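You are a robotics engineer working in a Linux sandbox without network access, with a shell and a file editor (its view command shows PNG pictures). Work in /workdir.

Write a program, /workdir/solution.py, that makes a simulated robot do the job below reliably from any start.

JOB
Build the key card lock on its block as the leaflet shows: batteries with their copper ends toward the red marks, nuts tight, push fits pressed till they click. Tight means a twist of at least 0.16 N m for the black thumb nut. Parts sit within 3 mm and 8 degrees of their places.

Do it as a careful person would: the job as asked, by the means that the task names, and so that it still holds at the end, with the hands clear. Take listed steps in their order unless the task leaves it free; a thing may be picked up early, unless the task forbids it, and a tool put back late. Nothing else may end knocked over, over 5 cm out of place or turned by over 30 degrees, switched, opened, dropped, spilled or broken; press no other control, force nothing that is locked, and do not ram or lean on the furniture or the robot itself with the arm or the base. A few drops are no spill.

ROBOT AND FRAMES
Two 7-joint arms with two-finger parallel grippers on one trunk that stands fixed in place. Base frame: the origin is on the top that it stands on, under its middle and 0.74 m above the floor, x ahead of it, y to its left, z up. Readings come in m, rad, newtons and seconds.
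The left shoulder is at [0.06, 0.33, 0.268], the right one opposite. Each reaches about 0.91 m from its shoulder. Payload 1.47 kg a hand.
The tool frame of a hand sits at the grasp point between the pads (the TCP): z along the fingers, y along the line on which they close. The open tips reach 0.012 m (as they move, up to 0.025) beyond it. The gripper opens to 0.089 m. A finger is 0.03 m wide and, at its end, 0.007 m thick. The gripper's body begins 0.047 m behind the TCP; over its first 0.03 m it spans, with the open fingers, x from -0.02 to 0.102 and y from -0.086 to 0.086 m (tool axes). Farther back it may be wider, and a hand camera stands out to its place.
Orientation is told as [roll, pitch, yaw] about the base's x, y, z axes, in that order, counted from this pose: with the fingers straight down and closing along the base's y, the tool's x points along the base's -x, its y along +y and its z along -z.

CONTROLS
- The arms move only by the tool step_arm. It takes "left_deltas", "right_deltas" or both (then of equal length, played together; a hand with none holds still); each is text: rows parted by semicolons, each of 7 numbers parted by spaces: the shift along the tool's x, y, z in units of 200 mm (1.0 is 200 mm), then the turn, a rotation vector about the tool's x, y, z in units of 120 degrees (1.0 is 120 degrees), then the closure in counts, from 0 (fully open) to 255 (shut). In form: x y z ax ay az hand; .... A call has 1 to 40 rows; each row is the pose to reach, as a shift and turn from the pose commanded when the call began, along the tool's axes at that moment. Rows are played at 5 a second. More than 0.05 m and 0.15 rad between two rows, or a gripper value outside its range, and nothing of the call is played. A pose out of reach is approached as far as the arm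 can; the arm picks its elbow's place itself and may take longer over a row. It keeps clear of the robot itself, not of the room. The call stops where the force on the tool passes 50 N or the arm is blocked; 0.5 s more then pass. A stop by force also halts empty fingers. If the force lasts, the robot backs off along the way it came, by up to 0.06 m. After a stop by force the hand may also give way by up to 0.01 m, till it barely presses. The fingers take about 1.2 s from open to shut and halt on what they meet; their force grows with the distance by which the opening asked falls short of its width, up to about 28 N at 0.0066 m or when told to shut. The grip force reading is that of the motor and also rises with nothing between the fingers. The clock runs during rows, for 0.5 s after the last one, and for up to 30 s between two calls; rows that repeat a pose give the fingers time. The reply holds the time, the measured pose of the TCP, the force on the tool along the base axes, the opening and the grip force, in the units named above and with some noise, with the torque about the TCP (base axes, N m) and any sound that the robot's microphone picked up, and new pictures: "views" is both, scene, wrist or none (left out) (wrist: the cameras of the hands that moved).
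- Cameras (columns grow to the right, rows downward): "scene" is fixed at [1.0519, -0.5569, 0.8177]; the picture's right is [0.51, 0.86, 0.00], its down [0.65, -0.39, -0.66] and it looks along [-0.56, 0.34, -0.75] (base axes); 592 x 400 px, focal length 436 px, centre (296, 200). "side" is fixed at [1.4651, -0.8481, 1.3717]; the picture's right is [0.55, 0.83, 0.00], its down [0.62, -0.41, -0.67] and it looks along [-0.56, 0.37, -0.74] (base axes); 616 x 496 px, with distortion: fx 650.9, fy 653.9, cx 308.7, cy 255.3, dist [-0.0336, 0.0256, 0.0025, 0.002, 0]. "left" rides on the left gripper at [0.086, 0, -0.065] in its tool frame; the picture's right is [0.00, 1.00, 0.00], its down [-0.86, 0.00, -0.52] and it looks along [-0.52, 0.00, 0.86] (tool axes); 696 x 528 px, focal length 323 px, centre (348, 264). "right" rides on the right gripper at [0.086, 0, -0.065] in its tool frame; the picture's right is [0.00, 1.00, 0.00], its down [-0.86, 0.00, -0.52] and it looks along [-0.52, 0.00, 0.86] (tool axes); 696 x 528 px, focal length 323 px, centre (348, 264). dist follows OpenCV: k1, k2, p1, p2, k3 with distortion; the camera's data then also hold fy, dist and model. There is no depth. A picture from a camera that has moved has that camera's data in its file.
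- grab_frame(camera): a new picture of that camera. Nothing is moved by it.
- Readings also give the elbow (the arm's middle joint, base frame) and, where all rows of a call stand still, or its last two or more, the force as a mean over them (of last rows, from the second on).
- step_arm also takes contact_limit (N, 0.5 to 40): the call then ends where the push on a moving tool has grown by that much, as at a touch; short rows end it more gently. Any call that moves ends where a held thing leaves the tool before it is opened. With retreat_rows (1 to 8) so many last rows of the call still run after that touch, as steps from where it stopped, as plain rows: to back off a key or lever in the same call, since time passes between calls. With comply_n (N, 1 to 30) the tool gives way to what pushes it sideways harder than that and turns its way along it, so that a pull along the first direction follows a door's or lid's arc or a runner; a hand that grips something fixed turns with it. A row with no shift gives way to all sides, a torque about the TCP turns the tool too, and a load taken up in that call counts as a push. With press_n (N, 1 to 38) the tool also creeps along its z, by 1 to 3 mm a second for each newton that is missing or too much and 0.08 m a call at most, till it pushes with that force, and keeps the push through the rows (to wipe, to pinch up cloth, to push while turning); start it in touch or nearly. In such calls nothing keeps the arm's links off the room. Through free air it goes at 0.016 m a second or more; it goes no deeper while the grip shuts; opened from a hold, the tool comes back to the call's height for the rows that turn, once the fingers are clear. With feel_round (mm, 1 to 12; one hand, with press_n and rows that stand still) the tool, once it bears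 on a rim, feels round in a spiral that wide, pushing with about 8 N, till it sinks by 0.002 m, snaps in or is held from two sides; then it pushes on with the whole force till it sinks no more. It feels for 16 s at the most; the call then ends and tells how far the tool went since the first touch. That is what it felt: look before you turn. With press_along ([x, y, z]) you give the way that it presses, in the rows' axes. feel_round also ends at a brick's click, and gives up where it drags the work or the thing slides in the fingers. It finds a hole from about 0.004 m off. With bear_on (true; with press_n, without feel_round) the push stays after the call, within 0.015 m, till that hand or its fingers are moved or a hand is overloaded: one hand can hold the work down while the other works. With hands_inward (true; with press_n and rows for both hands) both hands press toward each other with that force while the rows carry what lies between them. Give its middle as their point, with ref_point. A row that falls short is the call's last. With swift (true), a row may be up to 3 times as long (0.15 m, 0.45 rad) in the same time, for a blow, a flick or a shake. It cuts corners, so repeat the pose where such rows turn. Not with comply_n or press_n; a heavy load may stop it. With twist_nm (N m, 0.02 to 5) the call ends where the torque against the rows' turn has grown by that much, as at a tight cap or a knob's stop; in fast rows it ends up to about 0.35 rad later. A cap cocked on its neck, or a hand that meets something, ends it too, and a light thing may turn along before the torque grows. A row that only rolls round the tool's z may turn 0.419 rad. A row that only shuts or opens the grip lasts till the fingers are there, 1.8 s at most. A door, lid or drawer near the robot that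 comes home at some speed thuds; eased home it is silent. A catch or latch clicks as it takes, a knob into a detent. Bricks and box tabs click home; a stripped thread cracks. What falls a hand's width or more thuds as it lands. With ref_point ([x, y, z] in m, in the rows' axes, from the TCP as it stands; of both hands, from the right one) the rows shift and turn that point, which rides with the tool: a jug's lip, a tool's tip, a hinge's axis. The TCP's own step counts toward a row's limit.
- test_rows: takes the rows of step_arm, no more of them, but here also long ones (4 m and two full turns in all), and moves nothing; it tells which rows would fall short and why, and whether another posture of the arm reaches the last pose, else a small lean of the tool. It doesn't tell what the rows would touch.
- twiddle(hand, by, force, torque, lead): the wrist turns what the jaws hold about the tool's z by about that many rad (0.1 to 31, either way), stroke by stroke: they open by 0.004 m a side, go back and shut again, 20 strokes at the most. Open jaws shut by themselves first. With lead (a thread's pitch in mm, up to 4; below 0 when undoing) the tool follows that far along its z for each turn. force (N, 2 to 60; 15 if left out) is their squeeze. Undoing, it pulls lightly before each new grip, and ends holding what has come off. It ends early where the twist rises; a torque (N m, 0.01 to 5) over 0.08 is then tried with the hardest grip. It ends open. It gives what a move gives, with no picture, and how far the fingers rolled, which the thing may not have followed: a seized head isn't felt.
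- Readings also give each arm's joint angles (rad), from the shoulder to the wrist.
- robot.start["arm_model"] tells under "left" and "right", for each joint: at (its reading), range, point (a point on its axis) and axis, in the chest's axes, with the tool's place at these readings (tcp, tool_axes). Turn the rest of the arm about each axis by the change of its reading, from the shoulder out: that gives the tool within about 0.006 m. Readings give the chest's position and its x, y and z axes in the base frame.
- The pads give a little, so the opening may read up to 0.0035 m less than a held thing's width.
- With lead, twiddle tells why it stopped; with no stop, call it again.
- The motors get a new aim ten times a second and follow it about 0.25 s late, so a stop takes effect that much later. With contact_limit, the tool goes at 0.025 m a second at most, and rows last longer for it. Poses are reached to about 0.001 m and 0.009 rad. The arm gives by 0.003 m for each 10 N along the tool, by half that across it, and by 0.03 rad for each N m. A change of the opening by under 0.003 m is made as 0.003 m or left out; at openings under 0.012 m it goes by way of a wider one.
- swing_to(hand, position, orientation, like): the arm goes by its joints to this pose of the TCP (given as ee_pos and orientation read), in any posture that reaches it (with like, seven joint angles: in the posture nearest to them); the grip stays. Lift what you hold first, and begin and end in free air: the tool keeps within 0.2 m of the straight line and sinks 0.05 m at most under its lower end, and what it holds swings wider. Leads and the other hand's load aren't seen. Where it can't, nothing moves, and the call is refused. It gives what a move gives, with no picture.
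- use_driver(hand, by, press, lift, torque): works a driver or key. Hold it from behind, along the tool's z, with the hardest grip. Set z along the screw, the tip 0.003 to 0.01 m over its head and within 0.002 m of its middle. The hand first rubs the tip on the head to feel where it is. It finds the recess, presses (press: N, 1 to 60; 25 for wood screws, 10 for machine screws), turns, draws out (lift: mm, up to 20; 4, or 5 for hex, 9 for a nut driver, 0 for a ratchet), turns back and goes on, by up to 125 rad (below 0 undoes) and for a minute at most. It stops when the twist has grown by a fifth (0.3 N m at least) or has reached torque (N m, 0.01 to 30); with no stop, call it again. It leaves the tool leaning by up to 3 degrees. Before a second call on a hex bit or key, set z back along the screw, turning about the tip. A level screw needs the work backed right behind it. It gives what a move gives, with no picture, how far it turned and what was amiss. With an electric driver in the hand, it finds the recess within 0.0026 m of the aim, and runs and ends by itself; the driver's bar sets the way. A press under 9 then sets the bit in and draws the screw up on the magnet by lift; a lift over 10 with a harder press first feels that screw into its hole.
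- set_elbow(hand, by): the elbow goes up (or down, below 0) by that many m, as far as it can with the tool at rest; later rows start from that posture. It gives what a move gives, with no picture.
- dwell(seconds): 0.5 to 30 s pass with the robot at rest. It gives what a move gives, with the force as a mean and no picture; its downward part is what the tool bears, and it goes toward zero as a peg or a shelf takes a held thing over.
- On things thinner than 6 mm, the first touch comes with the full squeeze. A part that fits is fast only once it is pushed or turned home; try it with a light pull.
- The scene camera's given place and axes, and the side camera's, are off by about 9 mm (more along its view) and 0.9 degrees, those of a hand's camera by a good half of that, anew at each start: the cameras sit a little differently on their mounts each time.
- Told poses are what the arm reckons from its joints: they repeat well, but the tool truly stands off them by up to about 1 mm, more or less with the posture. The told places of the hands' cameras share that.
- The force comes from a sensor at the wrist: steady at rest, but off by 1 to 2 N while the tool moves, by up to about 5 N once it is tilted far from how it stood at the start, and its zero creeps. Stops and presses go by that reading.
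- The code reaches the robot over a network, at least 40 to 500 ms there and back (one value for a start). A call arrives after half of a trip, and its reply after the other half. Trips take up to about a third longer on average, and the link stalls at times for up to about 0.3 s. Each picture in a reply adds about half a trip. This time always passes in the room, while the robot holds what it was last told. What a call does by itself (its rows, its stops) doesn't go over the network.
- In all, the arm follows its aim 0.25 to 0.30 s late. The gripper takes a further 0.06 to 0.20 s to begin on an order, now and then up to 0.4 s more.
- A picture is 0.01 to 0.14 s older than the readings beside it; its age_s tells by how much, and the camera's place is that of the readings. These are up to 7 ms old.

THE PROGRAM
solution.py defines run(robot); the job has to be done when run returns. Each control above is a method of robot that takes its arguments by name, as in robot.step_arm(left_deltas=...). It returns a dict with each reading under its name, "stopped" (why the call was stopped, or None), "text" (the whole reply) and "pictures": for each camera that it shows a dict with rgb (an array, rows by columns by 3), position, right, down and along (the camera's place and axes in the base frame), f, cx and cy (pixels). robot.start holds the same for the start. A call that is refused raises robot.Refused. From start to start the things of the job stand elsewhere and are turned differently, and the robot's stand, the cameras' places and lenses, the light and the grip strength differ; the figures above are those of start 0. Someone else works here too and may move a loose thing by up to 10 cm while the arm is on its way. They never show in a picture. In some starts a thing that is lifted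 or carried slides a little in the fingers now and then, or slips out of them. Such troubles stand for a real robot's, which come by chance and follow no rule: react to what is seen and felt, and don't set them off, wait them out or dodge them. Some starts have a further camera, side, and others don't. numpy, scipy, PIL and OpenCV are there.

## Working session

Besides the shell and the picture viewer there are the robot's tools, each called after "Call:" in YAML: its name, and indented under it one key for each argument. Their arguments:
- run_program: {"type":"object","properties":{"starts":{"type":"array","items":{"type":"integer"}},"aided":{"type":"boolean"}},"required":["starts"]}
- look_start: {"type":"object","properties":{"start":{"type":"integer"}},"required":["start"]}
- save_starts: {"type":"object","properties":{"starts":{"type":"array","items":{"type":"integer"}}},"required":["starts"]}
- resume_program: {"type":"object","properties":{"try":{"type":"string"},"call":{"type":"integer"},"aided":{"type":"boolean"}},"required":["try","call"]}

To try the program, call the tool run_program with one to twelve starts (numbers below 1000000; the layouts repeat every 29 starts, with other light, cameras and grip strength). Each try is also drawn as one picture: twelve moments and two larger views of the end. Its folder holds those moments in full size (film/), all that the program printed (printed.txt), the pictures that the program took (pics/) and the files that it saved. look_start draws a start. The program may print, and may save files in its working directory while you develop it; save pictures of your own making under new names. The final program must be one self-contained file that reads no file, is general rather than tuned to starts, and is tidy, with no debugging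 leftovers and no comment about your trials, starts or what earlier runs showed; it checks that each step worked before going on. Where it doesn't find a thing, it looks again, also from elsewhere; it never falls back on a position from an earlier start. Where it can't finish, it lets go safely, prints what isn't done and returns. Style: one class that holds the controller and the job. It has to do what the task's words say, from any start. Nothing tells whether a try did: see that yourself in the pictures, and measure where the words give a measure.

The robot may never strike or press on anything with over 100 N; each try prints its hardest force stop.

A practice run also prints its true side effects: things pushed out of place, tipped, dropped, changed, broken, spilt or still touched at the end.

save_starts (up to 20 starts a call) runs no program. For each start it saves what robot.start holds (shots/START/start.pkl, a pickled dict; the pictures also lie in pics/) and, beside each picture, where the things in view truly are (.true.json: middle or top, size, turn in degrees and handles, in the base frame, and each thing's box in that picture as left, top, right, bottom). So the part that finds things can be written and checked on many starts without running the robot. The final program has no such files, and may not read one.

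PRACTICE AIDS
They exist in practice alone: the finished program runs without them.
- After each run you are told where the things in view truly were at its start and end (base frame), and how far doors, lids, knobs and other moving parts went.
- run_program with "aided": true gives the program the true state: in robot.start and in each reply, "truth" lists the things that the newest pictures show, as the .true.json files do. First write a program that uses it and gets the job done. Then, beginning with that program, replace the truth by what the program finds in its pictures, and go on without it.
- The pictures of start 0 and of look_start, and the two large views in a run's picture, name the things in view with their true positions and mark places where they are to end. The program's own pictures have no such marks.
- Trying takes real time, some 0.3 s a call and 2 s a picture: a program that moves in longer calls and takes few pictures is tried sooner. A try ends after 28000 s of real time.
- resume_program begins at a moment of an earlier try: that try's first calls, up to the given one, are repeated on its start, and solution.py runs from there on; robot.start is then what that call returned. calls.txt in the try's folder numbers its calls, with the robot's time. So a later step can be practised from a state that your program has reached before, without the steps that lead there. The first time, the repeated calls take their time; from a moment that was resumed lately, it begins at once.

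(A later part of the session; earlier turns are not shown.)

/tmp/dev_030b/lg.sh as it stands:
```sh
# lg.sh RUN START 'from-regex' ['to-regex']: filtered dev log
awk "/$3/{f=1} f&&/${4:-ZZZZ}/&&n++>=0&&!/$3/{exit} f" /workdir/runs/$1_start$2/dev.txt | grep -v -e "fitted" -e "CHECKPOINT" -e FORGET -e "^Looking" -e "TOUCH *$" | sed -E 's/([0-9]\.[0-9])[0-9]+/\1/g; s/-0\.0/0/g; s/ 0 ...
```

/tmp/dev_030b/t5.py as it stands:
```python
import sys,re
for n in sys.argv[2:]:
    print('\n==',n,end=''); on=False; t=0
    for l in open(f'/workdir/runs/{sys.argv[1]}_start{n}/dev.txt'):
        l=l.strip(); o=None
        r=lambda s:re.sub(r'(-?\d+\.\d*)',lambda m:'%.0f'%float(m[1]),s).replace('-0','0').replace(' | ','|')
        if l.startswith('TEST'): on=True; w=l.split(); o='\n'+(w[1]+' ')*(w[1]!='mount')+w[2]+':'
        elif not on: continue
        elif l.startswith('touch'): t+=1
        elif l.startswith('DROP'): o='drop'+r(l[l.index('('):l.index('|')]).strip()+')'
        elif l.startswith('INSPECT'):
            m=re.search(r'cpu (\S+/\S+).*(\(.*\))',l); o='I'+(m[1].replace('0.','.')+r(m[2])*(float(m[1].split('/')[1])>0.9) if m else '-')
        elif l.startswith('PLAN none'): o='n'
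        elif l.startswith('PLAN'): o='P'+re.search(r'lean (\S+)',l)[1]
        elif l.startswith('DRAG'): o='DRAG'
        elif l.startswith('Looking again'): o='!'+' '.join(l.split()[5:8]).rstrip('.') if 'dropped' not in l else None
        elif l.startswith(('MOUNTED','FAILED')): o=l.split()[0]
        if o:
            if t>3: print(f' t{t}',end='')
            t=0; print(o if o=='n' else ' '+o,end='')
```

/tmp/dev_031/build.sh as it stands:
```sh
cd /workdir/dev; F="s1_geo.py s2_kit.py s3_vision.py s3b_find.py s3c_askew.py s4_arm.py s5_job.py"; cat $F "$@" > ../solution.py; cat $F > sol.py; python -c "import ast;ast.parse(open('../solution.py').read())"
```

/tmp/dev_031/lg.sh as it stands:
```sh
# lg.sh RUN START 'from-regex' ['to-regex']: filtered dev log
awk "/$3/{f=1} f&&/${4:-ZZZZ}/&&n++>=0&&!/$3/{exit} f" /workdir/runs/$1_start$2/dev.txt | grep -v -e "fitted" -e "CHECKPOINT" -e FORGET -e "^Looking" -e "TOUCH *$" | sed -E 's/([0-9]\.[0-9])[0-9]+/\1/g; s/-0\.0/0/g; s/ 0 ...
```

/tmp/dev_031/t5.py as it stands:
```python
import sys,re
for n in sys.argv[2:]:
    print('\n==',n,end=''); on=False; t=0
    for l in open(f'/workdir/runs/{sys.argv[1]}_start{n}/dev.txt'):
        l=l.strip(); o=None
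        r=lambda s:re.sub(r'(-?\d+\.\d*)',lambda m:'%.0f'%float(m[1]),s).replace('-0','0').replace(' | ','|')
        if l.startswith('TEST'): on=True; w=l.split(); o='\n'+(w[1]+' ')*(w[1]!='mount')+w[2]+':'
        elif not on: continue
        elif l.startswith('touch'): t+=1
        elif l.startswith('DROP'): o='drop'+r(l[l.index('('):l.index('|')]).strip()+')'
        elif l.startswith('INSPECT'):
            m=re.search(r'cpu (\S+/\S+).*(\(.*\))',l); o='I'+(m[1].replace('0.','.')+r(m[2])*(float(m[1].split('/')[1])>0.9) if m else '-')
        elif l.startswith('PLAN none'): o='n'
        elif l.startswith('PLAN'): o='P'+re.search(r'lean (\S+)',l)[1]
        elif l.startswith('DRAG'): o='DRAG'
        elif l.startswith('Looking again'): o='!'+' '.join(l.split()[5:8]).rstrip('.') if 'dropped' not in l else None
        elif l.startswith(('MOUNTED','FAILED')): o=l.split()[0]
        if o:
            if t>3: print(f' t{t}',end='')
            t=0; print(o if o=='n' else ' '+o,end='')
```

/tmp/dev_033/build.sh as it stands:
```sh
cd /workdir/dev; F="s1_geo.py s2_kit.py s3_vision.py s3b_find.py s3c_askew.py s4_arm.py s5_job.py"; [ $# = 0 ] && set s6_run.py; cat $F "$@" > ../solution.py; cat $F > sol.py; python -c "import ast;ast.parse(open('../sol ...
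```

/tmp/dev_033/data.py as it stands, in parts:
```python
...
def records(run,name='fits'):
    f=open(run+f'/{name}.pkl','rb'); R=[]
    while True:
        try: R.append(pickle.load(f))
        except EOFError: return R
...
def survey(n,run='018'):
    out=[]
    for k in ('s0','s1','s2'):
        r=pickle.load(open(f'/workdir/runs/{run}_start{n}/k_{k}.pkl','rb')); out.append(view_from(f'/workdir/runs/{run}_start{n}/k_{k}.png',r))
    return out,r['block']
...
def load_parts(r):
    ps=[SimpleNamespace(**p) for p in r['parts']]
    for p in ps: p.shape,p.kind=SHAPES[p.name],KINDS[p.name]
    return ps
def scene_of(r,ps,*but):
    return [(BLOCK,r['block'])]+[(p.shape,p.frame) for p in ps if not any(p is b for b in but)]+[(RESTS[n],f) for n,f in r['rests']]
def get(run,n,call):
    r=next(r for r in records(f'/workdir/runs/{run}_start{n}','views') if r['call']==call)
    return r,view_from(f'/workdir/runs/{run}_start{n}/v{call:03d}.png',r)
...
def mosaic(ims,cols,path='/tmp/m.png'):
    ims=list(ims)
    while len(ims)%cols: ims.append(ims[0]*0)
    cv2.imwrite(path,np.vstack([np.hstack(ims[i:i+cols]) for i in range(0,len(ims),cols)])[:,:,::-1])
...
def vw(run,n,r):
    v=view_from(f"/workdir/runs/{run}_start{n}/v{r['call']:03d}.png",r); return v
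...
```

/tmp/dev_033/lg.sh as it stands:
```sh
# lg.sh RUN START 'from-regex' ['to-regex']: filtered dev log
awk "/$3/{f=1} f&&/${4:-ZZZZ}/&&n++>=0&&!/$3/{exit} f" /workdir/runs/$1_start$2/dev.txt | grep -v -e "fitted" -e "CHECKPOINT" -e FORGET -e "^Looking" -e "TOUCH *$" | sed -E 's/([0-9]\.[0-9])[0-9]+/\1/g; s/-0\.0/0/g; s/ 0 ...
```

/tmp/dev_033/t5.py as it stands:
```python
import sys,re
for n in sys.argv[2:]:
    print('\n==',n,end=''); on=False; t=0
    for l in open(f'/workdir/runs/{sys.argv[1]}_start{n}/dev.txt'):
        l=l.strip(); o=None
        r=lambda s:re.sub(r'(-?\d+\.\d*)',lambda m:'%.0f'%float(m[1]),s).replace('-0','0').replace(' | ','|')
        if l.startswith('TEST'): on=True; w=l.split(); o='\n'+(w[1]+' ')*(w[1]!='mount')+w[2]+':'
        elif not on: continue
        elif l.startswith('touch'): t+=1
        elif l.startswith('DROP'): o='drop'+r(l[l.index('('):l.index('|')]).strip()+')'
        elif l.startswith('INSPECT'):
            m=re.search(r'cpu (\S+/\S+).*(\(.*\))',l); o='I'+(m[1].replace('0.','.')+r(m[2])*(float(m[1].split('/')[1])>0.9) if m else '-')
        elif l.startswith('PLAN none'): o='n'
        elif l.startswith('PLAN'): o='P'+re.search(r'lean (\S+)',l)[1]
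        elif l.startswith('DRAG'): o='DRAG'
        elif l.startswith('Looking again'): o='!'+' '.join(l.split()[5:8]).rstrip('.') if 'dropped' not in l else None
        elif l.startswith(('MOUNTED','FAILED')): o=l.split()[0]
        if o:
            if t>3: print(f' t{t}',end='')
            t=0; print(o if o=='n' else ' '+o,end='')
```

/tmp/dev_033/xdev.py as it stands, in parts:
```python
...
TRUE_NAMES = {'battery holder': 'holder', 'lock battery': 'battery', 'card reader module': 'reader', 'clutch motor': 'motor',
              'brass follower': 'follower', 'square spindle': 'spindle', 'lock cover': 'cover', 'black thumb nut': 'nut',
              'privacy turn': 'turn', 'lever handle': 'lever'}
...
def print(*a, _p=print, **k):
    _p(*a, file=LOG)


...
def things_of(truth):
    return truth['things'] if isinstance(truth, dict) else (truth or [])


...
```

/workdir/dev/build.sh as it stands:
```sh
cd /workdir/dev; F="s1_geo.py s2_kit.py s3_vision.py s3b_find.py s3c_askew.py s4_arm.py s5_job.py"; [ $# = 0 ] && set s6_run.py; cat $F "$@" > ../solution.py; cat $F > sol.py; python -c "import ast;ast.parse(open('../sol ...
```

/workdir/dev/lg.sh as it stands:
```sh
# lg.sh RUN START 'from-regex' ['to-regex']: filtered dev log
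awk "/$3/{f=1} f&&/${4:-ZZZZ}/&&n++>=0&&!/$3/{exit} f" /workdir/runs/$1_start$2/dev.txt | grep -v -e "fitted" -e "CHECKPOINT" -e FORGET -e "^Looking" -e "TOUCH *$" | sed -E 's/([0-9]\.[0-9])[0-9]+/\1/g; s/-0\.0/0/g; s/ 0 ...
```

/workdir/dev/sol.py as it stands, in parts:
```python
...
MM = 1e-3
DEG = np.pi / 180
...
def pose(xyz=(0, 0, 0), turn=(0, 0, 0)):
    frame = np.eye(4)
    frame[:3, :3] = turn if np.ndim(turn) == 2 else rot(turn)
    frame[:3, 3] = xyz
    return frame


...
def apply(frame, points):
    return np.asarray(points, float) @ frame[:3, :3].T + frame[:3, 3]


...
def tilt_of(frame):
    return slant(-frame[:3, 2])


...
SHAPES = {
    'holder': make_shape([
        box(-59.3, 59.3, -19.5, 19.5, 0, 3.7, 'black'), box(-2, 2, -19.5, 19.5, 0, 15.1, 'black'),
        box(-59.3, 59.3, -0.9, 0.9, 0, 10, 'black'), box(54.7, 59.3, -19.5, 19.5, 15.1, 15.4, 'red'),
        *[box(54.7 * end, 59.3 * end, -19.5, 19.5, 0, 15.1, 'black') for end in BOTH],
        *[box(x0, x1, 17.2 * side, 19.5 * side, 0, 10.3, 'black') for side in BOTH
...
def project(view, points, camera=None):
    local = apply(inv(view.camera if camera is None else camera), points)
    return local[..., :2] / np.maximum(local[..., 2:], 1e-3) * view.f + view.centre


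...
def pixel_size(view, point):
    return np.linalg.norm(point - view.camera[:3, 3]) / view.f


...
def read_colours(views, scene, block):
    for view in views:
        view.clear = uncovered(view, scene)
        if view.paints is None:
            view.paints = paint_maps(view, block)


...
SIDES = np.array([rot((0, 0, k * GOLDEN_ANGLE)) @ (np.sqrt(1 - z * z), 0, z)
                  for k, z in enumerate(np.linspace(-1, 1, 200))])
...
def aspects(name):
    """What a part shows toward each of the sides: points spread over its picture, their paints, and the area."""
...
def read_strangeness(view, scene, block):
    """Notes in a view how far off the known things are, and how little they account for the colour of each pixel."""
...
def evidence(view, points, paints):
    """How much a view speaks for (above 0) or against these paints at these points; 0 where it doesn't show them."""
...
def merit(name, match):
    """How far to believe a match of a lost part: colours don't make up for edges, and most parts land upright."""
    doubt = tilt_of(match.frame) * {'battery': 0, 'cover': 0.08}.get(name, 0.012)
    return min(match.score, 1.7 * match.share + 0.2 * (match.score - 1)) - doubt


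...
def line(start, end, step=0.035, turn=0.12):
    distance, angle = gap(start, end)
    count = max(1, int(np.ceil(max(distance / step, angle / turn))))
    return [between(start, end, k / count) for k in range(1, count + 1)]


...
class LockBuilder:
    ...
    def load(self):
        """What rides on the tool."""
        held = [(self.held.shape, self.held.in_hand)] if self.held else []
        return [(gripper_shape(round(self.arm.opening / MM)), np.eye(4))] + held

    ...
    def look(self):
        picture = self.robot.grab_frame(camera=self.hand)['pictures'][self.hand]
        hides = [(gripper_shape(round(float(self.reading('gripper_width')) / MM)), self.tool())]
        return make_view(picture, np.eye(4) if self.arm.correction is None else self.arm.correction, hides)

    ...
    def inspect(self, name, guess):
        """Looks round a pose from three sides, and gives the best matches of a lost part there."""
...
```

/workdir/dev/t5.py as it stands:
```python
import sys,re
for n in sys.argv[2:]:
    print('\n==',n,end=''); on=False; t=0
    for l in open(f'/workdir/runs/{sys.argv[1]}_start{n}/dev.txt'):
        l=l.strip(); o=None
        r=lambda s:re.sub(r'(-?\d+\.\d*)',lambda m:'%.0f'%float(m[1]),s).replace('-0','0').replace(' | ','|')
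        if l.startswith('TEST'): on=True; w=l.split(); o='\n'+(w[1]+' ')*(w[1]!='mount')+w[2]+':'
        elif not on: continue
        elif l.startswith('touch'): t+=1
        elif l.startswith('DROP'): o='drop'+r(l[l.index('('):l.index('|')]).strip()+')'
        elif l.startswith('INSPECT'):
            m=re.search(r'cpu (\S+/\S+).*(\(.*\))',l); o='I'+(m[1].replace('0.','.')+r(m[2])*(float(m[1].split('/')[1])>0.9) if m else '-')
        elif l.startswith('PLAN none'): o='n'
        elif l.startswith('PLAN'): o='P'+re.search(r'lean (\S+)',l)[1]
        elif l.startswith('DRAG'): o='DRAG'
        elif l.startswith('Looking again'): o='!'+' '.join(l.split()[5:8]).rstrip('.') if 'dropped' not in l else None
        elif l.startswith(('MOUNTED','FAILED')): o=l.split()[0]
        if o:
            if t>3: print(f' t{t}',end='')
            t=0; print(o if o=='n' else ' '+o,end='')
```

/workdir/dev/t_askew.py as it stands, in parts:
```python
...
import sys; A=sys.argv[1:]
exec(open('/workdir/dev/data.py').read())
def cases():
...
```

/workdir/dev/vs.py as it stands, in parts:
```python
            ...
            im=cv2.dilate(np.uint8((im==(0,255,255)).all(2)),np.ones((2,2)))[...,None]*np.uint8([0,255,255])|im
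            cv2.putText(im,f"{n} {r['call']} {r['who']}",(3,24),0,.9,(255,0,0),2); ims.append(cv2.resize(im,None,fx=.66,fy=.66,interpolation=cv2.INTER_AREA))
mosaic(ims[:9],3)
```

```bash
cd /workdir; python3 dev/t5.py 034 181 182 184 185 194 186 187 188 195
```

```text
== 181 
cover: P0/0 MOUNTED 
put nut0:nnnnnnnnnn FAILED 
flip nut1:nnnnnnnnnn FAILED 
nut: P0/0 MOUNTED 
nut: P0/0 MOUNTED
== 182 
holder: P8/8 drop(-146 -55 92) I.61/.89 I.62/.91(-143 -64 23|1 -166 67) I.48/.83 !is not to I.65/1.00(-144 -64 23|1 -167 67) I.59/.89nnnnnnnnnnn DRAG DRAG !had to be I.62/.97(3 -122 0|0 0 0) I.72/1.10(3 -122 0|0 0 0)nnnnnnnnnnn DRAG DRAG !had to be I.70/1.07(3 -123 0|0 0 0)nnnnnnnnnnn DRAG DRAG !had to be I.66/1.04(-143 -75 15|2 -180 -4) I.72/1.10(6 -129 0|0 0 0)nnnnnn P3/3nnnnn P8/45 !has something in I.64/1.11(-143 -75 15|178 1 0)nnnnnnn DRAG DRAG !had to be I.72/1.12(6 -129 0|0 0 0)nnnnnnn DRAG DRAG FAILED 
battery: P0/0 drop(-205 -24 64) I.72/1.25(-207 -24 0|0 0 129) I.73/1.11(6 -129 0|0 0 0) P8/7 !did not come I.79/1.44(-104 -9 43|0 0 1)nn DRAG !cannot be gripped I.77/1.39(-105 -9 41|0 0 0)n P0/0 t11 !did not come I.79/1.37(-106 -9 56|0 0 0) P0/0 t5 !did not come I.78/1.40(-104 -2 65|105 0 0) P0/0 t15 !did not come I.75/1.35(-103 -16 63|-90 -1 1) P0/0 t5 FAILED
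== 184 
holder: P15/15 drop(-184 -91 64) I.73/1.26(-182 -98 29|0 -15 1) P8/8 MOUNTED 
battery: P0/0 drop(-201 -22 68) I.62/1.20(-210 -46 -1|0 0 112) P8/8 MOUNTED 
battery: P8/7 drop(-70 -13 92) I.71/1.15(-42 -5 68|-47 155 -6) P24/27 MOUNTED 
battery: P22/27 drop(-164 -8 92) I.80/1.30(-167 -5 44|41 -11 -5)n P23/27 MOUNTED 
reader: P0/0 drop(10 -20 91) I.52/.69 I.47/.63 I.26/.56 I.13/.22 I.28/.45 !is not to I.50/.67 I.23/.34 I.22/.31 I.50/.64 I.55/.69 !is not to I.46/.59 I.96/1.02(-137 65 27|-71 -28 83)n P59/43 P2/15 !is not where I.30/.36 I.32/.44 I.33/.54 I.31/.43 I.48/.43 !is not to I.26/.33 I.22/.22 I.25/.36 I.53/.67 I.55/.72 !is not to I.22/.41 I.36/.49 I.37/.43 I.74/.68 I.13/.25 FAILED
== 185 
holder: P15/15 drop(-281 -151 61) I.89/1.57(-281 -151 0|0 0 4) P15/15 MOUNTED 
battery: P0/0 drop(-176 -18 65) I.78/1.39(-184 -18 46|57 59 77) P17/17 t5 MOUNTED 
battery: P8/7 drop(-249 -90 64) I.80/1.49(-252 -95 0|-15 4 -30) P8/7 MOUNTED 
battery:n P23/27 drop(-246 -46 63) I.76/1.43(-239 -49 0|0 0 121) P0/15 MOUNTED 
reader: P0/0 drop(-6 -46 92) I.60/.65 I.63/.72 I.65/.86 I.62/.62 I.18/.33nn P5/5 P6/7 !had to be I.66/1.09(-20 -169 -4|10 -11 89) P2/15 MOUNTED 
motor: P0/0 drop(-16 -131 65) I.84/1.12(-15 -133 43|11 -89 11)nnnn P7/47 P0/0 !had to be I.78/1.19(-34 -182 0|0 0 88) P0/0 t5 MOUNTED 
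follower: P7/8 !slipped out I.79/1.42(254 -8 0|0 0 2) P15/15 MOUNTED 
spindle: P7/8 drop(242 -113 60) I.81/1.30(233 -148 10|-117 11 -117)nn P17/17 P30/60 !had to be I.83/1.24(-60 -182 9|-48 86 -70)n P30/60 P0/0 FAILED
== 194 
holder: P0/0 drop(-282 -141 64) I.93/1.47(-282 -142 0|0 0 10) P0/0 MOUNTED 
battery: P0/0 drop(-249 -38 65) I.86/1.57(-254 -16 10|-35 140 -81) P0/0 MOUNTED 
battery: P0/0 drop(-230 -67 64) I.86/1.57(-230 -66 0|0 0 7) P0/0 MOUNTED 
battery: P0/15 drop(-316 -16 64) I- I.30/.34 P0/15 !slipped out I.89/1.62(-332 -86 0|0 0 180) P0/15 !slipped out I.88/1.59(-314 -55 3|17 79 137) P0/15 MOUNTED 
reader: P0/0 drop(-53 -88 90) I.63/.46 I- I.67/.94(-35 -73 21|-88 87 57) I.73/.99(-35 -73 20|-88 88 55) I.74/1.05(-35 -73 21|-88 87 57)nnnnnnn P2/2nn P23/53 !had to be I.16/.15 I.78/1.25(-303 48 21|119 -135 0)nn P30/46nn P37/39 !had to be I.43/.48 I- I- I.76/1.17(246 34 20|-6 -104 -4)nn P37/39 P6/8 !had to be I.77/.80 I- I.83/1.34(305 31 -4|-16 -6 -140) P6/8 MOUNTED 
motor: P0/0 drop(-64 -207 65) FAILED
== 186 
reader: P0/0 drop(-36 -68 91) I.69/.99(-97 -79 20|-105 -58 -82) I.74/1.09(-97 -78 20|-105 -58 -82)nnnnnnn DRAG DRAG !had to be I.80/1.35(-3 -123 0|0 0 0)nnnnnnn DRAG DRAG !had to be I.83/1.39(-2 -123 0|0 0 0)nnnnnnn DRAG DRAG !had to be I.84/1.40(-2 -123 0|0 0 0)nnnnnnn DRAG DRAG !had to be I.82/1.39(-3 -123 0|0 0 0)nnnnnnn DRAG DRAG !had to be I.83/1.39(-2 -123 0|0 0 0)nnnnnnn DRAG DRAG !had to be I.83/1.38(-3 -123 0|0 0 0)nnnnnnn DRAG DRAG FAILED 
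motor: P0/0 !is not where I.72/1.08(-60 -200 0|0 0 70) I.84/1.47(54 -153 0|0 0 3)nn DRAG DRAG !had to be I.83/1.35(54 -137 0|0 0 5) P8/8 drop(-59 -186 64) I.33/.74 I.66/.62 I- I.17/.30 I.18/.28 !is not to I.33/.74 I- I- I.29/.36 I.46/.61 !is not to I.33/.53 I.60/.62 I.32/.46 I.46/.76 I.44/.68 FAILED
== 187 
reader: P0/0 drop(-65 -90 90) I.81/1.32(-92 -72 -4|-11 -10 -90)n P6/6n P6/6n P6/6n P6/6 P6/7 !had to be I.76/1.27(-21 -173 -4|10 -10 89) P6/7 MOUNTED 
motor: P0/0 drop(-16 -107 64) I.81/1.19(8 -78 17|-81 40 -40)nnnnnnn DRAG !had to be I.81/1.08(8 -78 17|-82 40 -40)nnnnnnn DRAG !had to be I.79/1.06(2 -76 16|-82 38 -39)nnnnnnn DRAG DRAG !had to be I.82/1.41(1 -117 0|0 0 0)nnnnnnn DRAG DRAG !had to be I.82/1.37(44 -146 0|0 0 3)nnnn P28/25 P0/0 !has something in I.80/1.17(1 -77 16|-82 37 -39)nnn P28/35 P0/0 DRAG !had to be I.78/1.19(0 -88 16|-81 40 -42)nnn P28/35 P0/0 FAILED 
follower: P15/15 drop(145 -9 87) I.78/1.21(-116 -85 0|0 0 -88) I.80/1.19(127 -16 57|95 3 54)nnnnn P14/39 P0/0 !had to be I.77/1.41(-59 -92 0|0 0 -179) P8/8 MOUNTED 
spindle: P15/15 drop(123 -12 94) I.74/1.14(132 -13 59|127 2 92)nnn P10/10nn P12/12nn P10/10nn P10/10nn P13/13nn P10/10nn !had to be I.87/1.29(-55 -60 9|48 85 -68)nn P15/15nn P15/15nn P15/15nn P15/15nn P17/17 P30/60 !had to be I.85/1.28(-38 -63 9|57 -72 33)nn P2/2 P30/60 !had to be I.87/1.32(-40 -63 9|91 -10 -34)nn P0/0 P30/60 !had to be I.87/1.29(-37 -64 9|57 -72 33)nn P2/2 P30/60 !had to be I.87/1.29(-39 -63 9|91 -11 -34)nn P17/17nn P17/17nn P0/0 P30/60 FAILED
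== 188 
reader: P0/0 drop(-64 -133 66) I.86/1.13(-123 -172 29|-41 131 85)nnnnnnnnnn P53/53nnn P53/53nnn P51/51nnnn !has something in I.81/1.12(-124 -172 30|-40 132 84)nnnnnnnnnn P53/53nn P30/46 DRAG !had to be I.84/1.35(-110 -169 24|2 169 59)nnnnnn DRAG !had to be I.33/.48 I.41/.59 I.42/.72 I.30/.42 I.30/.51 !is not to I.86/1.39(-110 -166 24|2 174 45)nnnnnn DRAG !had to be I.69/1.16(-108 -162 21|-129 -125 0)nnn P8/8nn P15/61 !was missed by I.67/1.15(-105 -162 21|-131 -123 0)nnn P8/8nn P15/61nnnn DRAG FAILED 
motor: P0/0 drop(52 -15 94) I.68/1.08(-103 -162 21|-131 -123 0) I.56/.74 I- I.47/.61 I- I.66/.86nn P22/60 P0/0 !has been moved I.74/.82 I.19/.29 I.31/.47 I.30/.58 I.55/.79 !is not to I.38/.53 I.44/.62 I.76/.82 I.37/.54 I-nn P17/60 P0/0 FAILED
== 195 
reader: P0/0 drop(-97 -115 63) I.76/1.13(-99 -113 30|-2 -13 -17) P6/7 MOUNTED 
motor: P0/0 drop(-52 -191 65) I.75/1.30(-46 -239 17|-147 92 -6)nnn P60/15nn P15/60 !had to be I.77/1.22(-44 -198 8|-108 -33 -108)nn P15/60 P0/0 !had to be I.82/1.28(-36 -192 0|0 0 -98) P0/0 MOUNTED 
follower: P23/22 drop(244 -42 65) I.88/1.49(247 -43 0|0 0 -24) P23/23 !is not where I.72/1.26(303 -108 0|0 0 -16)nn DRAG DRAG !cannot be gripped I.84/1.42(303 -108 0|0 0 -15)nn DRAG DRAG !cannot be gripped I.85/1.43(304 -108 0|0 0 -16)nn DRAG DRAG !cannot be gripped I.86/1.44(304 -108 0|0 0 -15)nn DRAG DRAG !cannot be gripped I.84/1.41(304 -108 0|0 0 -15)nn DRAG DRAG !cannot be gripped I.79/1.36(304 -108 0|0 0 -16)nn DRAG DRAG FAILED 
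spindle: P15/15 drop(254 -111 66) I.86/1.43(304 -108 0|0 0 -16) I.86/1.05(242 -115 26|-89 -92 60) I.81/1.08(242 -115 26|3 -117 6)nn P12/15 P45/45 !had to be I.83/1.14(-10 -197 9|77 -70 -89)n P45/45 P0/0 !had to be I.89/1.32(-35 -190 0|0 0 126) P0/0 MOUNTED 
cover: P0/0 MOUNTED 
nut: P0/0 drop(20 -206 65) I.95/1.70(14 -211 0|0 0 169) P0/0 MOUNTED
```

```bash
cd /workdir
sh dev/lg.sh 034 186 'DROP reader' 'FAILED' | grep -v "PLAN none\|measure_block\|TRUE" | cut -c1-170 | head -34; sh dev/lg.sh 034 184 'DROP reader' 'FAILED' | grep -v "PLAN none\|measure_block\|TRUE" | cut -c1-170 | head -8; grep -m3 "INSPECT holder" runs/034_start182/dev.txt | cut -c1-40;  grep -m3 "INSPECT reader" runs/034_start188/dev.txt | cut -c1-40; grep -m1 "INSPECT motor" runs/034_start187/dev.txt | cut -c1-40
```

```text
DROP reader 0.6 (-36.4 -68.4 90.9 | 21.9 3.7 6.3)
TROUBLE the reader was dropped at call 60 tool (-23.1 -77.3 116.6 | -157.7 -8.8 5.4) q [-0.2 0.1 0.1 2.1 0.4 0.9 -0.4]
 UNKNOWN reader [-91.5 -69.5 17. ] yaw 59 tilt 105 size [0.0, 0, 0]
INSPECT reader call 104 guess (-35.9 -68.1 91.0 | 21.9 3.7 6.3) 13 s cpu 0.6/0.9 0.7/0.9 0.7/0.9 (-97.2 -78.6 19.8 | -105.4 -58.2 -81.7)
INSPECT reader call 140 guess (-96.5 -78.9 19.8 | -104.5 -59.1 -81.0) 11 s cpu 0.7/1.0 0.7/1.0 0.7/1.0 (-97.2 -78.4 19.8 | -105.3 -58.3 -81.6)
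DRAG reader (-97.2 -78.4 19.8 | -105.3 -58.3 -81.6)
DRAG cover (0.7 -117.0 0 | 0 0 0)
 touch tip [ 12.9 -96.0 40.2] F [-0.8 1.2 1.2] M [0 -0.1 0] w 0
 press 8 tip [ 4.1 -113.2 40.8] F [1.2 4.2 8. ] M [ 0 -0.2 0] w 0
TROUBLE the cover had to be slid clear at call 146 tool (7.3 -106.3 77.3 | 139.5 80.3 -36.9) q [ 0.1 0.5 0 1.8 -0.3 1.2 -0.6]
 UNKNOWN cover [ -1.8 -124.0 17.0] yaw 0 tilt 0 size [0.3, 0, 0]
INSPECT cover call 186 guess (-11.5 -137.5 0.3 | 0 0 0) 27 s cpu 0.8/1.3 0.8/1.3 0.8/1.3 (-2.5 -122.9 0.3 | 0 0 -0.1)
DRAG reader (-97.5 -78.2 20.1 | -105.3 -58.3 -81.6)
DRAG cover (-2.5 -122.9 0.3 | 0 0 -0.1)
 touch tip [ 39.7 -99.0 41.2] F [-0.7 0.5 2. ] M [0 -0.1 0] w 0
 press 8 tip [ 22.4 -108.7 41.4] F [2.7 3.2 7.8] M [ 0. -0.2 0] w 0
TROUBLE the cover had to be slid clear at call 192 tool (29.3 -104.4 77.3 | 161.1 42.8 -43.4) q [ 0 0.6 0 1.4 -0.1 1.4 -0.3 ]
 UNKNOWN cover [ -2.1 -123.7 17.3] yaw 0 tilt 0 size [0.3, 0, 0]
INSPECT cover call 236 guess (-23.1 -135.0 0.2 | 0 0 -0.1) 28 s cpu 0.8/1.3 0.8/1.3 0.8/1.3 (-2.3 -123.4 0.2 | 0 0 -0.1)
DRAG reader (-97.3 -78.3 20.0 | -105.3 -58.3 -81.6)
DRAG cover (-2.3 -123.4 0.2 | 0 0 -0.1)
 touch tip [ 39.5 -98.6 41.0] F [-0.8 0.7 2. ] M [0 -0.1 0] w 0
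 press 8 tip [ 22.9 -109.6 41.1] F [2.5 2.4 7.7] M [ 0. -0.2 0] w 0
TROUBLE the cover had to be slid clear at call 242 tool (29.4 -105.0 76.9 | 161.2 42.7 -43.1) q [ 0 0.6 0 1.4 -0.1 1.4 -0.3 ]
 UNKNOWN cover [ -1.9 -123.9 17.2] yaw 0 tilt 0 size [0.3, 0, 0]
INSPECT cover call 282 guess (-23.1 -135.0 0.2 | 0 0 -0.1) 28 s cpu 0.8/1.4 0.8/1.3 0.8/1.3 (-2.2 -122.9 0.2 | 0 0 -0.1)
DRAG reader (-97.3 -78.0 19.9 | -105.3 -58.3 -81.6)
DRAG cover (-2.2 -122.9 0.2 | 0 0 -0.1)
 touch tip [ 39.9 -99.2 41.1] F [-0.5 0.9 1.2] M [0 -0.1 0] w 0
 press 8 tip [ 22.8 -109.0 41.0] F [3.2 2.9 8.3] M [ 0 -0.2 0] w 0
TROUBLE the cover had to be slid clear at call 288 tool (29.8 -104.9 77.2 | 161.3 43.1 -43.1) q [ 0 0.6 -0. 1.4 -0.1 1.4 -0.3]
 UNKNOWN cover [ -1.9 -123.6 17.2] yaw 0 tilt 0 size [0.3, 0, 0]
INSPECT cover call 332 guess (-23.1 -135.1 0.2 | 0 0 -0.1) 27 s cpu 0.8/1.3 0.8/1.3 0.8/1.3 (-2.6 -123.3 0.2 | 0 0 -0.1)
DRAG reader (-97.3 -78.2 20.0 | -105.3 -58.3 -81.6)
DROP reader 0.9 (10.2 -20.0 91.3 | -11.8 -23.3 -6.0)
TROUBLE the reader was dropped at call 394 tool (9.8 -14.5 120.8 | 164.6 -8.9 33.8) q [ 0.3 0 0 2.3 -0.7 0.5 1.0]
 UNKNOWN reader [ 6.8 -28.8 50.7] yaw -7 tilt 19 size [0.0, 0, 0]
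INSPECT reader call 438 guess (11.0 -19.9 91.5 | -11.8 -23.3 -6.0) 20 s cpu 0.5/0.6 0.2/0.4 0.2/0.4 (9.0 -25.5 40.9 | 19.5 -5.5 -6.8)
INSPECT reader call 474 guess (-41.8 -115.2 30.6 | 20.5 -0.5 175.9) 16 s cpu 0.4/0.6 0.2/0.3 0.2/0.4 (8.6 -25.7 40.8 | 17.4 -5.0 -5.8)
INSPECT reader call 486 guess (2.8 -4.6 38.0 | -11.1 -10.0 -95.7) 20 s cpu 0.2/0.5 0.2/0.3 0.2/0.4 (6.0 -3.5 41.4 | -10.8 -10.2 -92.3)
INSPECT reader call 498 guess (277.7 -108.5 19.7 | 65.3 -88.3 50.6) 15 s cpu 0.1/0.2 0.1/0.1 0/0.2 (264.5 -129.3 19.7 | -113.5 -49.1 -88.0)
INSPECT reader call 510 guess (-379.4 -133.4 19.7 | -72.2 -84.5 -56.0) 18 s cpu 0.2/0.4 0.2/0.3 0.2/0.4 (-424.8 -121.4 19.7 | -120.9 -39.5 -93.7)
INSPECT holder call 104 guess (-145.41 -
INSPECT holder call 140 guess (-142.45 -
INSPECT holder call 152 guess (-77.19 -9
INSPECT reader call 104 guess (-63.77 -1
INSPECT reader call 150 guess (-123.98 -
INSPECT reader call 200 guess (-106.79 -
INSPECT motor call 241 guess (-15.63 -10
```

```bash
cd /workdir && cat dev/data.py | head -70; cat > dev/look.py <<'E'
# look.py RUN:START:call:name ... : the three inspection views before a call, cropped round the true part
import sys; A=sys.argv[1:]
exec(open('/workdir/dev/data.py').read())
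ims=[]
for a in A:
    run,n,c,name=a.split(':'); rs=[r for r in records(f'/workdir/runs/{run}_start{n}','views') if r['call']<=int(c)][-3:]; ps=load_parts(rs[-1])
    ts=[t for r in rs for t in things_of(r['truth']) if TRUE_NAMES.get(t['name'])==name and not any(p.name==name and np.linalg.norm(apply(p.frame,p.shape.centre)-t['centre'])<0.006 for p in ps)]
    for r in rs:
        v=vw(run,n,r); c=np.array(ts[-1]['centre']); h=(SHAPES[name].radius+0.025)/pixel_size(v,c); p=project(v,c)
        im=cv2.warpAffine(np.uint8(np.clip(v.rgb,0,255)),np.array([[h/110,0,p[0]-h],[0,h/110,p[1]-h]]),(220,220),flags=cv2.INTER_CUBIC|cv2.WARP_INVERSE_MAP)
        cv2.putText(im,f"{n} {r['call']}",(3,14),0,.5,(255,0,0),1); ims.append(im)
mosaic(ims,6)
E
python3 dev/look.py 034:182:104:holder 034:184:438:reader 034:186:104:reader 034:187:241:motor 034:188:104:reader 034:188:200:reader
```

```text
import sys,os,json,glob,pickle,time
os.chdir('/tmp')
exec(open('/workdir/dev/sol.py').read()+open('/workdir/dev/xdev.py').read())
LOG=sys.stdout
fit=plain_fit
def records(run,name='fits'):
    f=open(run+f'/{name}.pkl','rb'); R=[]
    while True:
        try: R.append(pickle.load(f))
        except EOFError: return R
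def view_from(png,r):
    return SimpleNamespace(rgb=cv2.imread(png)[:,:,::-1].astype(np.float32),f=r['f'],centre=r['centre'],told=r['told'],camera=r['camera'],blur=None,paints=None,hides=[(gripper_shape(round(r['width']/MM)),r['tool'])])
# kit layout in the block frame as measured on start 0
KIT=[('holder',-285.5,-154.8,4),('battery',-245.3,-28.8,180),('battery',-245.8,-83.4,0),('battery',-330.5,-28,0),('battery',-330.7,-83.2,180),('reader',-139.5,-200.2,0),('motor',-60.3,-200.4,70),
 ('follower',244.6,-30.4,-20),('spindle',244.5,-115.5,0),('cover',-0.5,-117,0),('nut',24.6,-199.8,0),('nut',86.6,-200.1,0),('turn',154.5,-200.1,30),('lever',320.3,-35.5,0)]
def kit(block): return [(n,block@flat(x*MM,y*MM,0,a*DEG)) for n,x,y,a in KIT]
def survey(n,run='018'):
    out=[]
    for k in ('s0','s1','s2'):
        r=pickle.load(open(f'/workdir/runs/{run}_start{n}/k_{k}.pkl','rb')); out.append(view_from(f'/workdir/runs/{run}_start{n}/k_{k}.png',r))
    return out,r['block']
STARTS=[2,5,9,10,13,17,20,22,24,26]
def draw(view,scene,im=None,col=(0,255,255),z=1):
    im=cv2.resize(np.clip(view.rgb,0,255).astype(np.uint8),None,fx=z,fy=z,interpolation=cv2.INTER_CUBIC) if im is None else im
    for k,(s,f) in enumerate(scene):
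        e=visible_edges(view,s,f,scene[:k]+scene[k+1:])
        for p in e.pixel:
            x,y=np.round((p+.5)*z-.5).astype(int); im[y,x]=col
    return im
def all_views(n,run='018'):
    """calibration + survey views, recalibrated together"""
    p=f'/tmp/av_{run}_{n}.pkl'
    if os.path.exists(p): return pickle.load(open(p,'rb'))
    d=f'/workdir/runs/{run}_start{n}'
    views,B=survey(n,run); scene=[(SHAPES[a],f) for a,f in kit(B)]
    cal=[view_from(f"{d}/v{r['call']:03d}.png",r) for r in records(d) if r['who']=='calibrate_camera']
    C=inv(views[0].told)@views[0].camera
    for v in cal: v.camera=v.told@C
    m=[fit([v],BLOCK,seek(v,BLOCK,B,scene,.008,DEG),scene,FREE).matched[0] for v in cal+views]
    C2,B2=calibrate(m,B)
    for v in cal+views: v.camera=v.told@C2
    print(n,'old',show(C),show(B),'\n   new',show(C2),show(B2))
    print('   ',*[show(fit([v],BLOCK,B2,scene).frame,B2).replace(' 0.00 | ',' ').replace('-0.00 ','').replace('0.00 ','') for v in cal+views])
    pickle.dump((cal+views,B2),open(p,'wb')); return cal+views,B2
def eight_views(n):
    views,B=all_views(n); r=pickle.load(open(f'/workdir/runs/018_start{n}/k_block.pkl','rb')); v=view_from(f'/workdir/runs/018_start{n}/k_block.png',r)
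    v.camera=v.told@inv(views[0].told)@views[0].camera
    for w in views: w.blur=None; w.paints=None
    return views+[v],B
def load_parts(r):
    ps=[SimpleNamespace(**p) for p in r['parts']]
    for p in ps: p.shape,p.kind=SHAPES[p.name],KINDS[p.name]
    return ps
def scene_of(r,ps,*but):
    return [(BLOCK,r['block'])]+[(p.shape,p.frame) for p in ps if not any(p is b for b in but)]+[(RESTS[n],f) for n,f in r['rests']]
def get(run,n,call):
    r=next(r for r in records(f'/workdir/runs/{run}_start{n}','views') if r['call']==call)
    return r,view_from(f'/workdir/runs/{run}_start{n}/v{call:03d}.png',r)
def crop_at(view,point,half=60,z=2.5,scene=None,others=(),label=''):
    c=project(view,np.asarray(point)).round().astype(int)
    im=cv2.copyMakeBorder(np.clip(view.rgb,0,255).astype(np.uint8),400,400,400,400,cv2.BORDER_CONSTANT)
    c=np.clip(c,-300,[990,820]); x0,y0=c-half
    im=cv2.resize(im[y0+400:y0+400+2*half,x0+400:x0+400+2*half],None,fx=z,fy=z,interpolation=cv2.INTER_CUBIC)
    for k,(s,f) in enumerate(scene or []):
        e=visible_edges(view,s,f,list(others))
        for p in e.pixel:
            x,y=np.round((p-(x0,y0)+.5)*z-.5).astype(int)
            if 0<=x<im.shape[1] and 0<=y<im.shape[0]: im[y,x]=[(0,255,255),(255,0,255),(255,255,0)][k%3]
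    cv2.putText(im,label,(3,14),0,.45,(0,255,0),1); return im
def mosaic(ims,cols,path='/tmp/m.png'):
```

View /tmp/m.png

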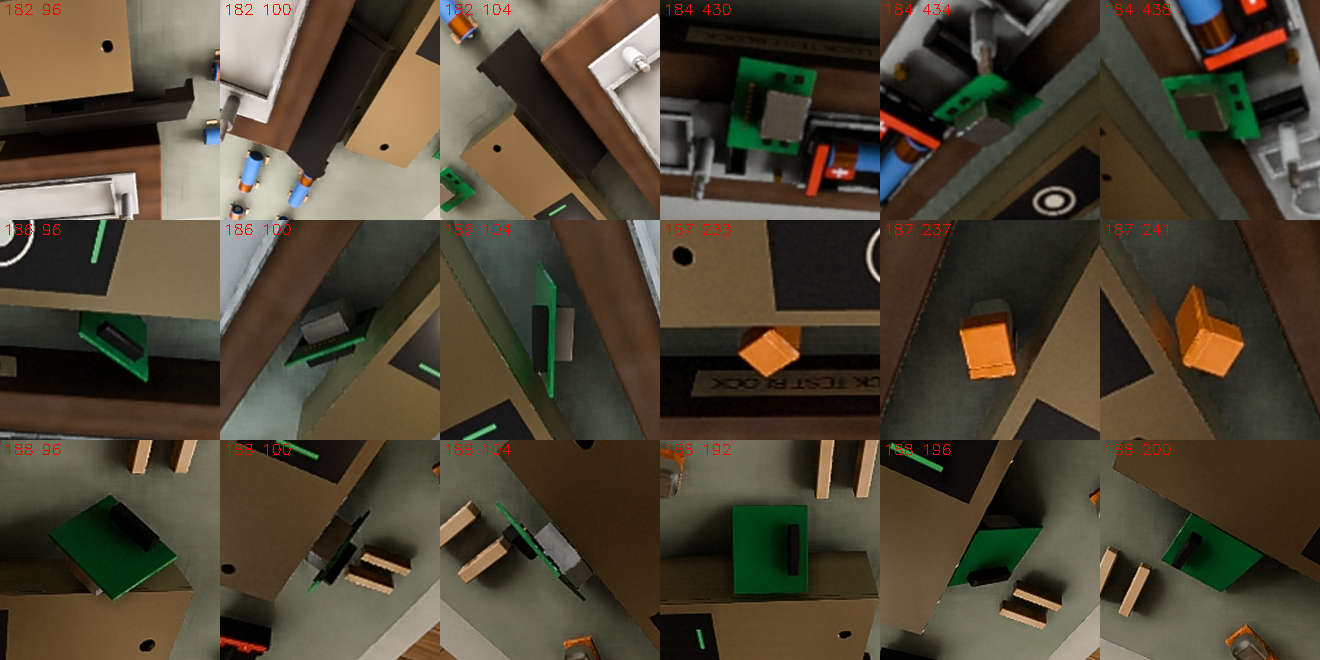

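```bash
cd /workdir && sh dev/lg.sh 034 187 'DROP spindle' 'FAILED' | grep -v "PLAN none\|measure_block\|confirm\|FORGET" | cut -c1-165 | sed -n 12,44p; sh dev/lg.sh 034 185 'DROP spindle' 'FAILED' | grep -v "PLAN none\|measure_block\|confirm\|FORGET" | cut -c1-165 | sed -n 3,24p
```

```text
 TRUE spindle off by [ 0.6 0.8 -0.6] yaw 172 tilt 105
 taken w 16.8 28.3 q [ 0.1 0.6 0 1.4 0.2 0.9 0.3]
 touch (-156.8 -59.0 -25.2 | 101.3 -50.0 60.5) F [-0.3 0.8 0.9] M [-0.1 0 0] w 16.8
TROUBLE the spindle had to be set down for a better grip at call 769 tool (-56.5 -86.5 54.9 | -137.1 103.0 -8.8) q [ 0.1 0.1 0 2.5 0.1 0.3 1.2]
 UNKNOWN spindle [-47.3 -82.5 8.3] yaw -164 tilt 90 size [0.0, 0, 0]
INSPECT spindle call 809 guess (-58.3 -62.6 18.2 | 102.3 -48.8 61.0) 10 s cpu 0.8/1.2 0.8/1.2 0.8/1.2 (-55.1 -59.8 9.1 | 47.9 84.8 -68.4)
 TRUE spindle off by [ 0.4 0.8 -1. ] yaw -1 tilt 90
PLAN spindle right cost 1.6 lean 15/15 x-axis [-0.2 0.9 -0. ] tip [ 2.2 0. 42. ] slack 18 1.6 s at 1554 s
PLAN spindle right cost 1.8 lean 15/15 x-axis [-0.8 0.5 -0. ] tip [ 2.2 0. 42. ] slack 18 1.5 s at 1554 s
PLAN spindle right cost 2.3 lean 15/15 x-axis [ 0.8 -0.5 -0. ] tip [ 2.2 0. 42. ] slack 18 1.4 s at 1554 s
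PLAN spindle right cost 2.8 lean 15/15 x-axis [-0.2 0.9 0. ] tip [ 2.2 0. 42. ] slack 18 1.3 s at 1554 s
PLAN spindle right cost 2.8 lean 17/17 x-axis [-0.4 -0.8 0.1] tip [ 0.2 0. 43.0] slack 18 1.0 s at 1554 s
PLAN spindle right cost 7.4 lean 30/60 x-axis [0. 0.5 0.8] tip [-3.5 0. 34.9] slack 6 0.7 s at 1554 s
 TRUE spindle off by [ 0.2 0.4 -1. ] yaw -1 tilt 90
 taken w 8.0 27.9 q [ 0.1 0.3 0 2.0 -0.2 0.9 1.5]
 touch (-137.0 -60.9 -34.2 | 87.7 65.3 -102.2) F [-0.3 0.4 0.3] M [0 0 0] w 8.0
TROUBLE the spindle had to be set down for a better grip at call 824 tool (-46.0 -104.2 56.9 | 82.9 -143.1 -13.5) q [ 0 0.3 0 2.0 0 1.0 2.0]
 UNKNOWN spindle [-49.8 -84.0 8.2] yaw 149 tilt 90 size [0.0, 0, 0]
INSPECT spindle call 868 guess (-37.5 -63.3 8.4 | 87.0 65.7 -101.4) 9 s cpu 0.8/1.2 0.8/1.2 0.8/1.2 (-38.0 -63.1 9.0 | 56.6 -71.8 32.9)
 TRUE spindle off by [ 0.7 0.7 -0.8] yaw 179 tilt 90
PLAN spindle right cost 4.0 lean 2/2 x-axis [-0.4 -0.8 0. ] tip [-5.0 -1.3 24.2] slack 18 0.8 s at 1668 s
PLAN spindle right cost 7.4 lean 30/60 x-axis [0. 0.5 0.8] tip [ 3.5 0. 34.9] slack 6 0.6 s at 1668 s
 TRUE spindle off by [ 0.6 0.4 -0.8] yaw 179 tilt 90
 taken w 16.4 27.7 q [0.0 0.2 0 2.3 0 0.6 2.1]
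 touch (-139.0 -60.0 -34.2 | 57.7 -71.0 34.3) F [0. 0.6 0.4] M [0 0 0] w 16.4
TROUBLE the spindle had to be set down for a better grip at call 883 tool (-48.4 -85.0 54.0 | 91.7 -152.8 -3.1) q [0.0 0.2 0. 2.2 0 0.6 2.1]
 UNKNOWN spindle [-51.1 -84.9 8.2] yaw 152 tilt 90 size [0.0, 0, 0]
INSPECT spindle call 923 guess (-38.0 -62.8 8.4 | 58.1 -70.8 34.7) 10 s cpu 0.8/1.3 0.8/1.3 0.8/1.3 (-39.6 -62.8 9.0 | 91.0 -10.1 -33.7)
 TRUE spindle off by [ 0.2 0.1 -0.8] yaw -180 tilt 90
PLAN spindle right cost 4.0 lean 0/0 x-axis [-0.5 -0.8 0. ] tip [ 1.5 -5.8 24.2] slack 18 1.3 s at 1760 s
PLAN spindle right cost 7.4 lean 30/60 x-axis [0. 0.5 0.8] tip [ 0. 3.5 34.9] slack 6 0.6 s at 1760 s
 TRUE spindle off by [-0.3 -0. -0.8] yaw -180 tilt 90
 taken w 16.4 28.1 q [ 0 0.2 0 2.3 0 0.6 2.1]
 UNKNOWN spindle [ 257.3 -145.3 7.9] yaw -85 tilt 92 size [0.0, 0, 0]
INSPECT spindle call 864 guess (241.8 -112.8 59.9 | 0 0 0.5) 7 s cpu 0.8/1.3 0.8/1.2 0.8/1.2 (232.5 -148.3 9.7 | -117.0 10.5 -116.5)
 TRUE spindle off by [ 0. 0.6 -2. ] yaw 2 tilt 90
PLAN spindle right cost 3.7 lean 17/17 x-axis [ 0.9 -0.3 0.1] tip [-0.2 0. 45.0] slack 18 0.8 s at 1811 s
PLAN spindle right cost 5.2 lean 30/60 x-axis [0. 0.5 0.8] tip [ 1.7 0. 37.4] slack 18 0.5 s at 1811 s
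 TRUE spindle off by [-1.5 0.6 -2. ] yaw 2 tilt 90
 taken w 8.1 27.9 q [0 1.2 0 0.6 0.2 1.1 -0.2]
 touch (-162.9 -178.1 -33.6 | 120.4 -36.2 126.6) F [-0.4 -0.4 0.3] M [0 0 0] w 8.1
TROUBLE the spindle had to be set down for a better grip at call 880 tool (-22.3 -206.9 57.4 | -163.0 24.8 -14.7) q [-0.1 0.1 0 2.4 0.6 0.4 -0.4]
 UNKNOWN spindle [ -36.3 -189.3 8.2] yaw -106 tilt 90 size [0.0, 0, 0]
INSPECT spindle call 920 guess (-59.3 -182.8 8.1 | 121.4 -34.6 127.2) 9 s cpu 0.8/1.2 0.8/1.2 0.8/1.2 (-60.4 -182.1 8.8 | -47.8 85.6 -69.6)
 TRUE spindle off by [-0.3 -0.2 -0.8] yaw -0 tilt 90
PLAN spindle right cost 8.0 lean 30/60 x-axis [0.1 0.4 0.8] tip [-0.4 -1.5 15.9] slack 18 0.7 s at 1914 s
PLAN spindle right cost 0 lean 0/0 x-axis [-0. 1. 0.] tip [ 0. 0. 29.] slack 18 0.1 s at 1914 s
 TRUE spindle off by [-0.1 -0.5 -0.8] yaw 0 tilt 90
 taken w 16.3 27.9 q [-0.1 0.5 0 1.8 0 1.3 0.1 ]
 touch (-139.8 -185.8 -42.1 | 0 0.2 -2.4) F [0.4 0.8 1.7] M [-0.1 0 0] w 16.3
TROUBLE the spindle had to be set down for a better grip at call 935 tool (-42.2 -212.4 54.8 | -105.1 -78.7 -60.7) q [-0.5 0.4 0. 2.1 1.0 1.2 -2.6]
 UNKNOWN spindle [ -36.6 -189.2 25.0] yaw 1 tilt 0 size [0.0, 0, 0]
```

```bash
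cd /workdir && sh dev/build.sh && cat > dev/t_accept.py <<'E'
# features of the best match of each logged inspection, labelled by the truth
import sys,re; A=sys.argv[1:]
exec(open('/workdir/dev/data.py').read())
rows=[]
for d in sorted(glob.glob('/workdir/runs/0[23][0-9]_*/inspect.pkl'))[int(A[0])::2]:
    d=d[:-12]; run,n=d.split('/')[-1].split('_start')
    if int(run)<28: continue
    R=records(d,'views')
    for l in open(d+'/dev.txt'):
        m=re.match(r'INSPECT (\w+) call (\d+) .* cpu (\S+)/(\S+).*\((.*)\|(.*)\)',l)
        if not m or (float(m[4])>1.25 and int(m[2])%5): continue
        name,call=m[1],int(m[2]); rs=[r for r in R if r['call']<=call][-3:]; r=rs[-1]; sh=SHAPES[name]; ps=load_parts(r)
        if not all(r['who']=='look_at' for r in rs): continue
        f=r['block']@pose(np.array(m[5].split(),float)*MM,np.array(m[6].split(),float)*DEG)
        ts=[t for r in rs for t in things_of(r['truth']) if TRUE_NAMES.get(t['name'])==name]
        t=min(ts,key=lambda t:np.linalg.norm(apply(f,sh.centre)-t['centre']),default=None)
        err=np.linalg.norm(apply(f,sh.centre)-t['centre'])/MM if t else 999; dt=abs(tilt_of(f)/DEG-t['tilt'])*(name!='battery') if t else 999
        views=[vw(run,n,r) for r in rs]; read_colours(views,[],r['block'])
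        for v in views: read_strangeness(v,scene_of(r,ps),r['block'])
        points,paints,areas=aspects(name); c=apply(f,sh.centre); ev=[]
        for v in views:
            side=((v.camera[:3,3]-c)@f[:3,:3]@SIDES.T).argmax(); e=evidence(v,c+points[side]@f[:3,:3].T,paints[side]); ev.append((e.mean(),(e!=0).mean()))
        rows.append((run,n,call,name,float(m[3]),float(m[4]),merit(name,SimpleNamespace(frame=f,share=float(m[3]),score=float(m[4]))),err,dt,*np.mean(ev,0)))
pickle.dump(rows,open(f'/tmp/acc{A[0]}.pkl','wb'))
E
export OMP_NUM_THREADS=1; (timeout 560 python3 dev/t_accept.py 0 & timeout 560 python3 dev/t_accept.py 1; wait); cat > /tmp/p.py <<'E'
import pickle,numpy as np,cv2
rows=pickle.load(open('/tmp/acc0.pkl','rb'))+pickle.load(open('/tmp/acc1.pkl','rb')); print(len(rows))
im=np.full((700,1100,3),255,np.uint8)
X=lambda m:int((m-0.2)*750); Y=lambda e:int(480-e*750)
for m in np.arange(.2,1.7,.2): cv2.line(im,(X(m),0),(X(m),700),(220,220,220)); cv2.putText(im,'%.1f'%m,(X(m),695),0,.4,(0,0,0))
for e in np.arange(-.2,.7,.1): cv2.line(im,(0,Y(e)),(1100,Y(e)),(220,220,220)); cv2.putText(im,'%.1f'%e,(0,Y(e)),0,.4,(0,0,0))
for r in rows:
    col=(0,150,0) if r[7]<7 and r[8]<20 else (255,0,0) if r[7]<20 else (0,0,255)
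    cv2.putText(im,r[3][0],(X(r[6]),Y(r[9])),0,.45,col,1,cv2.LINE_AA)
cv2.imwrite('/tmp/m.png',im)
E
python3 /tmp/p.py
```

```text
280
```

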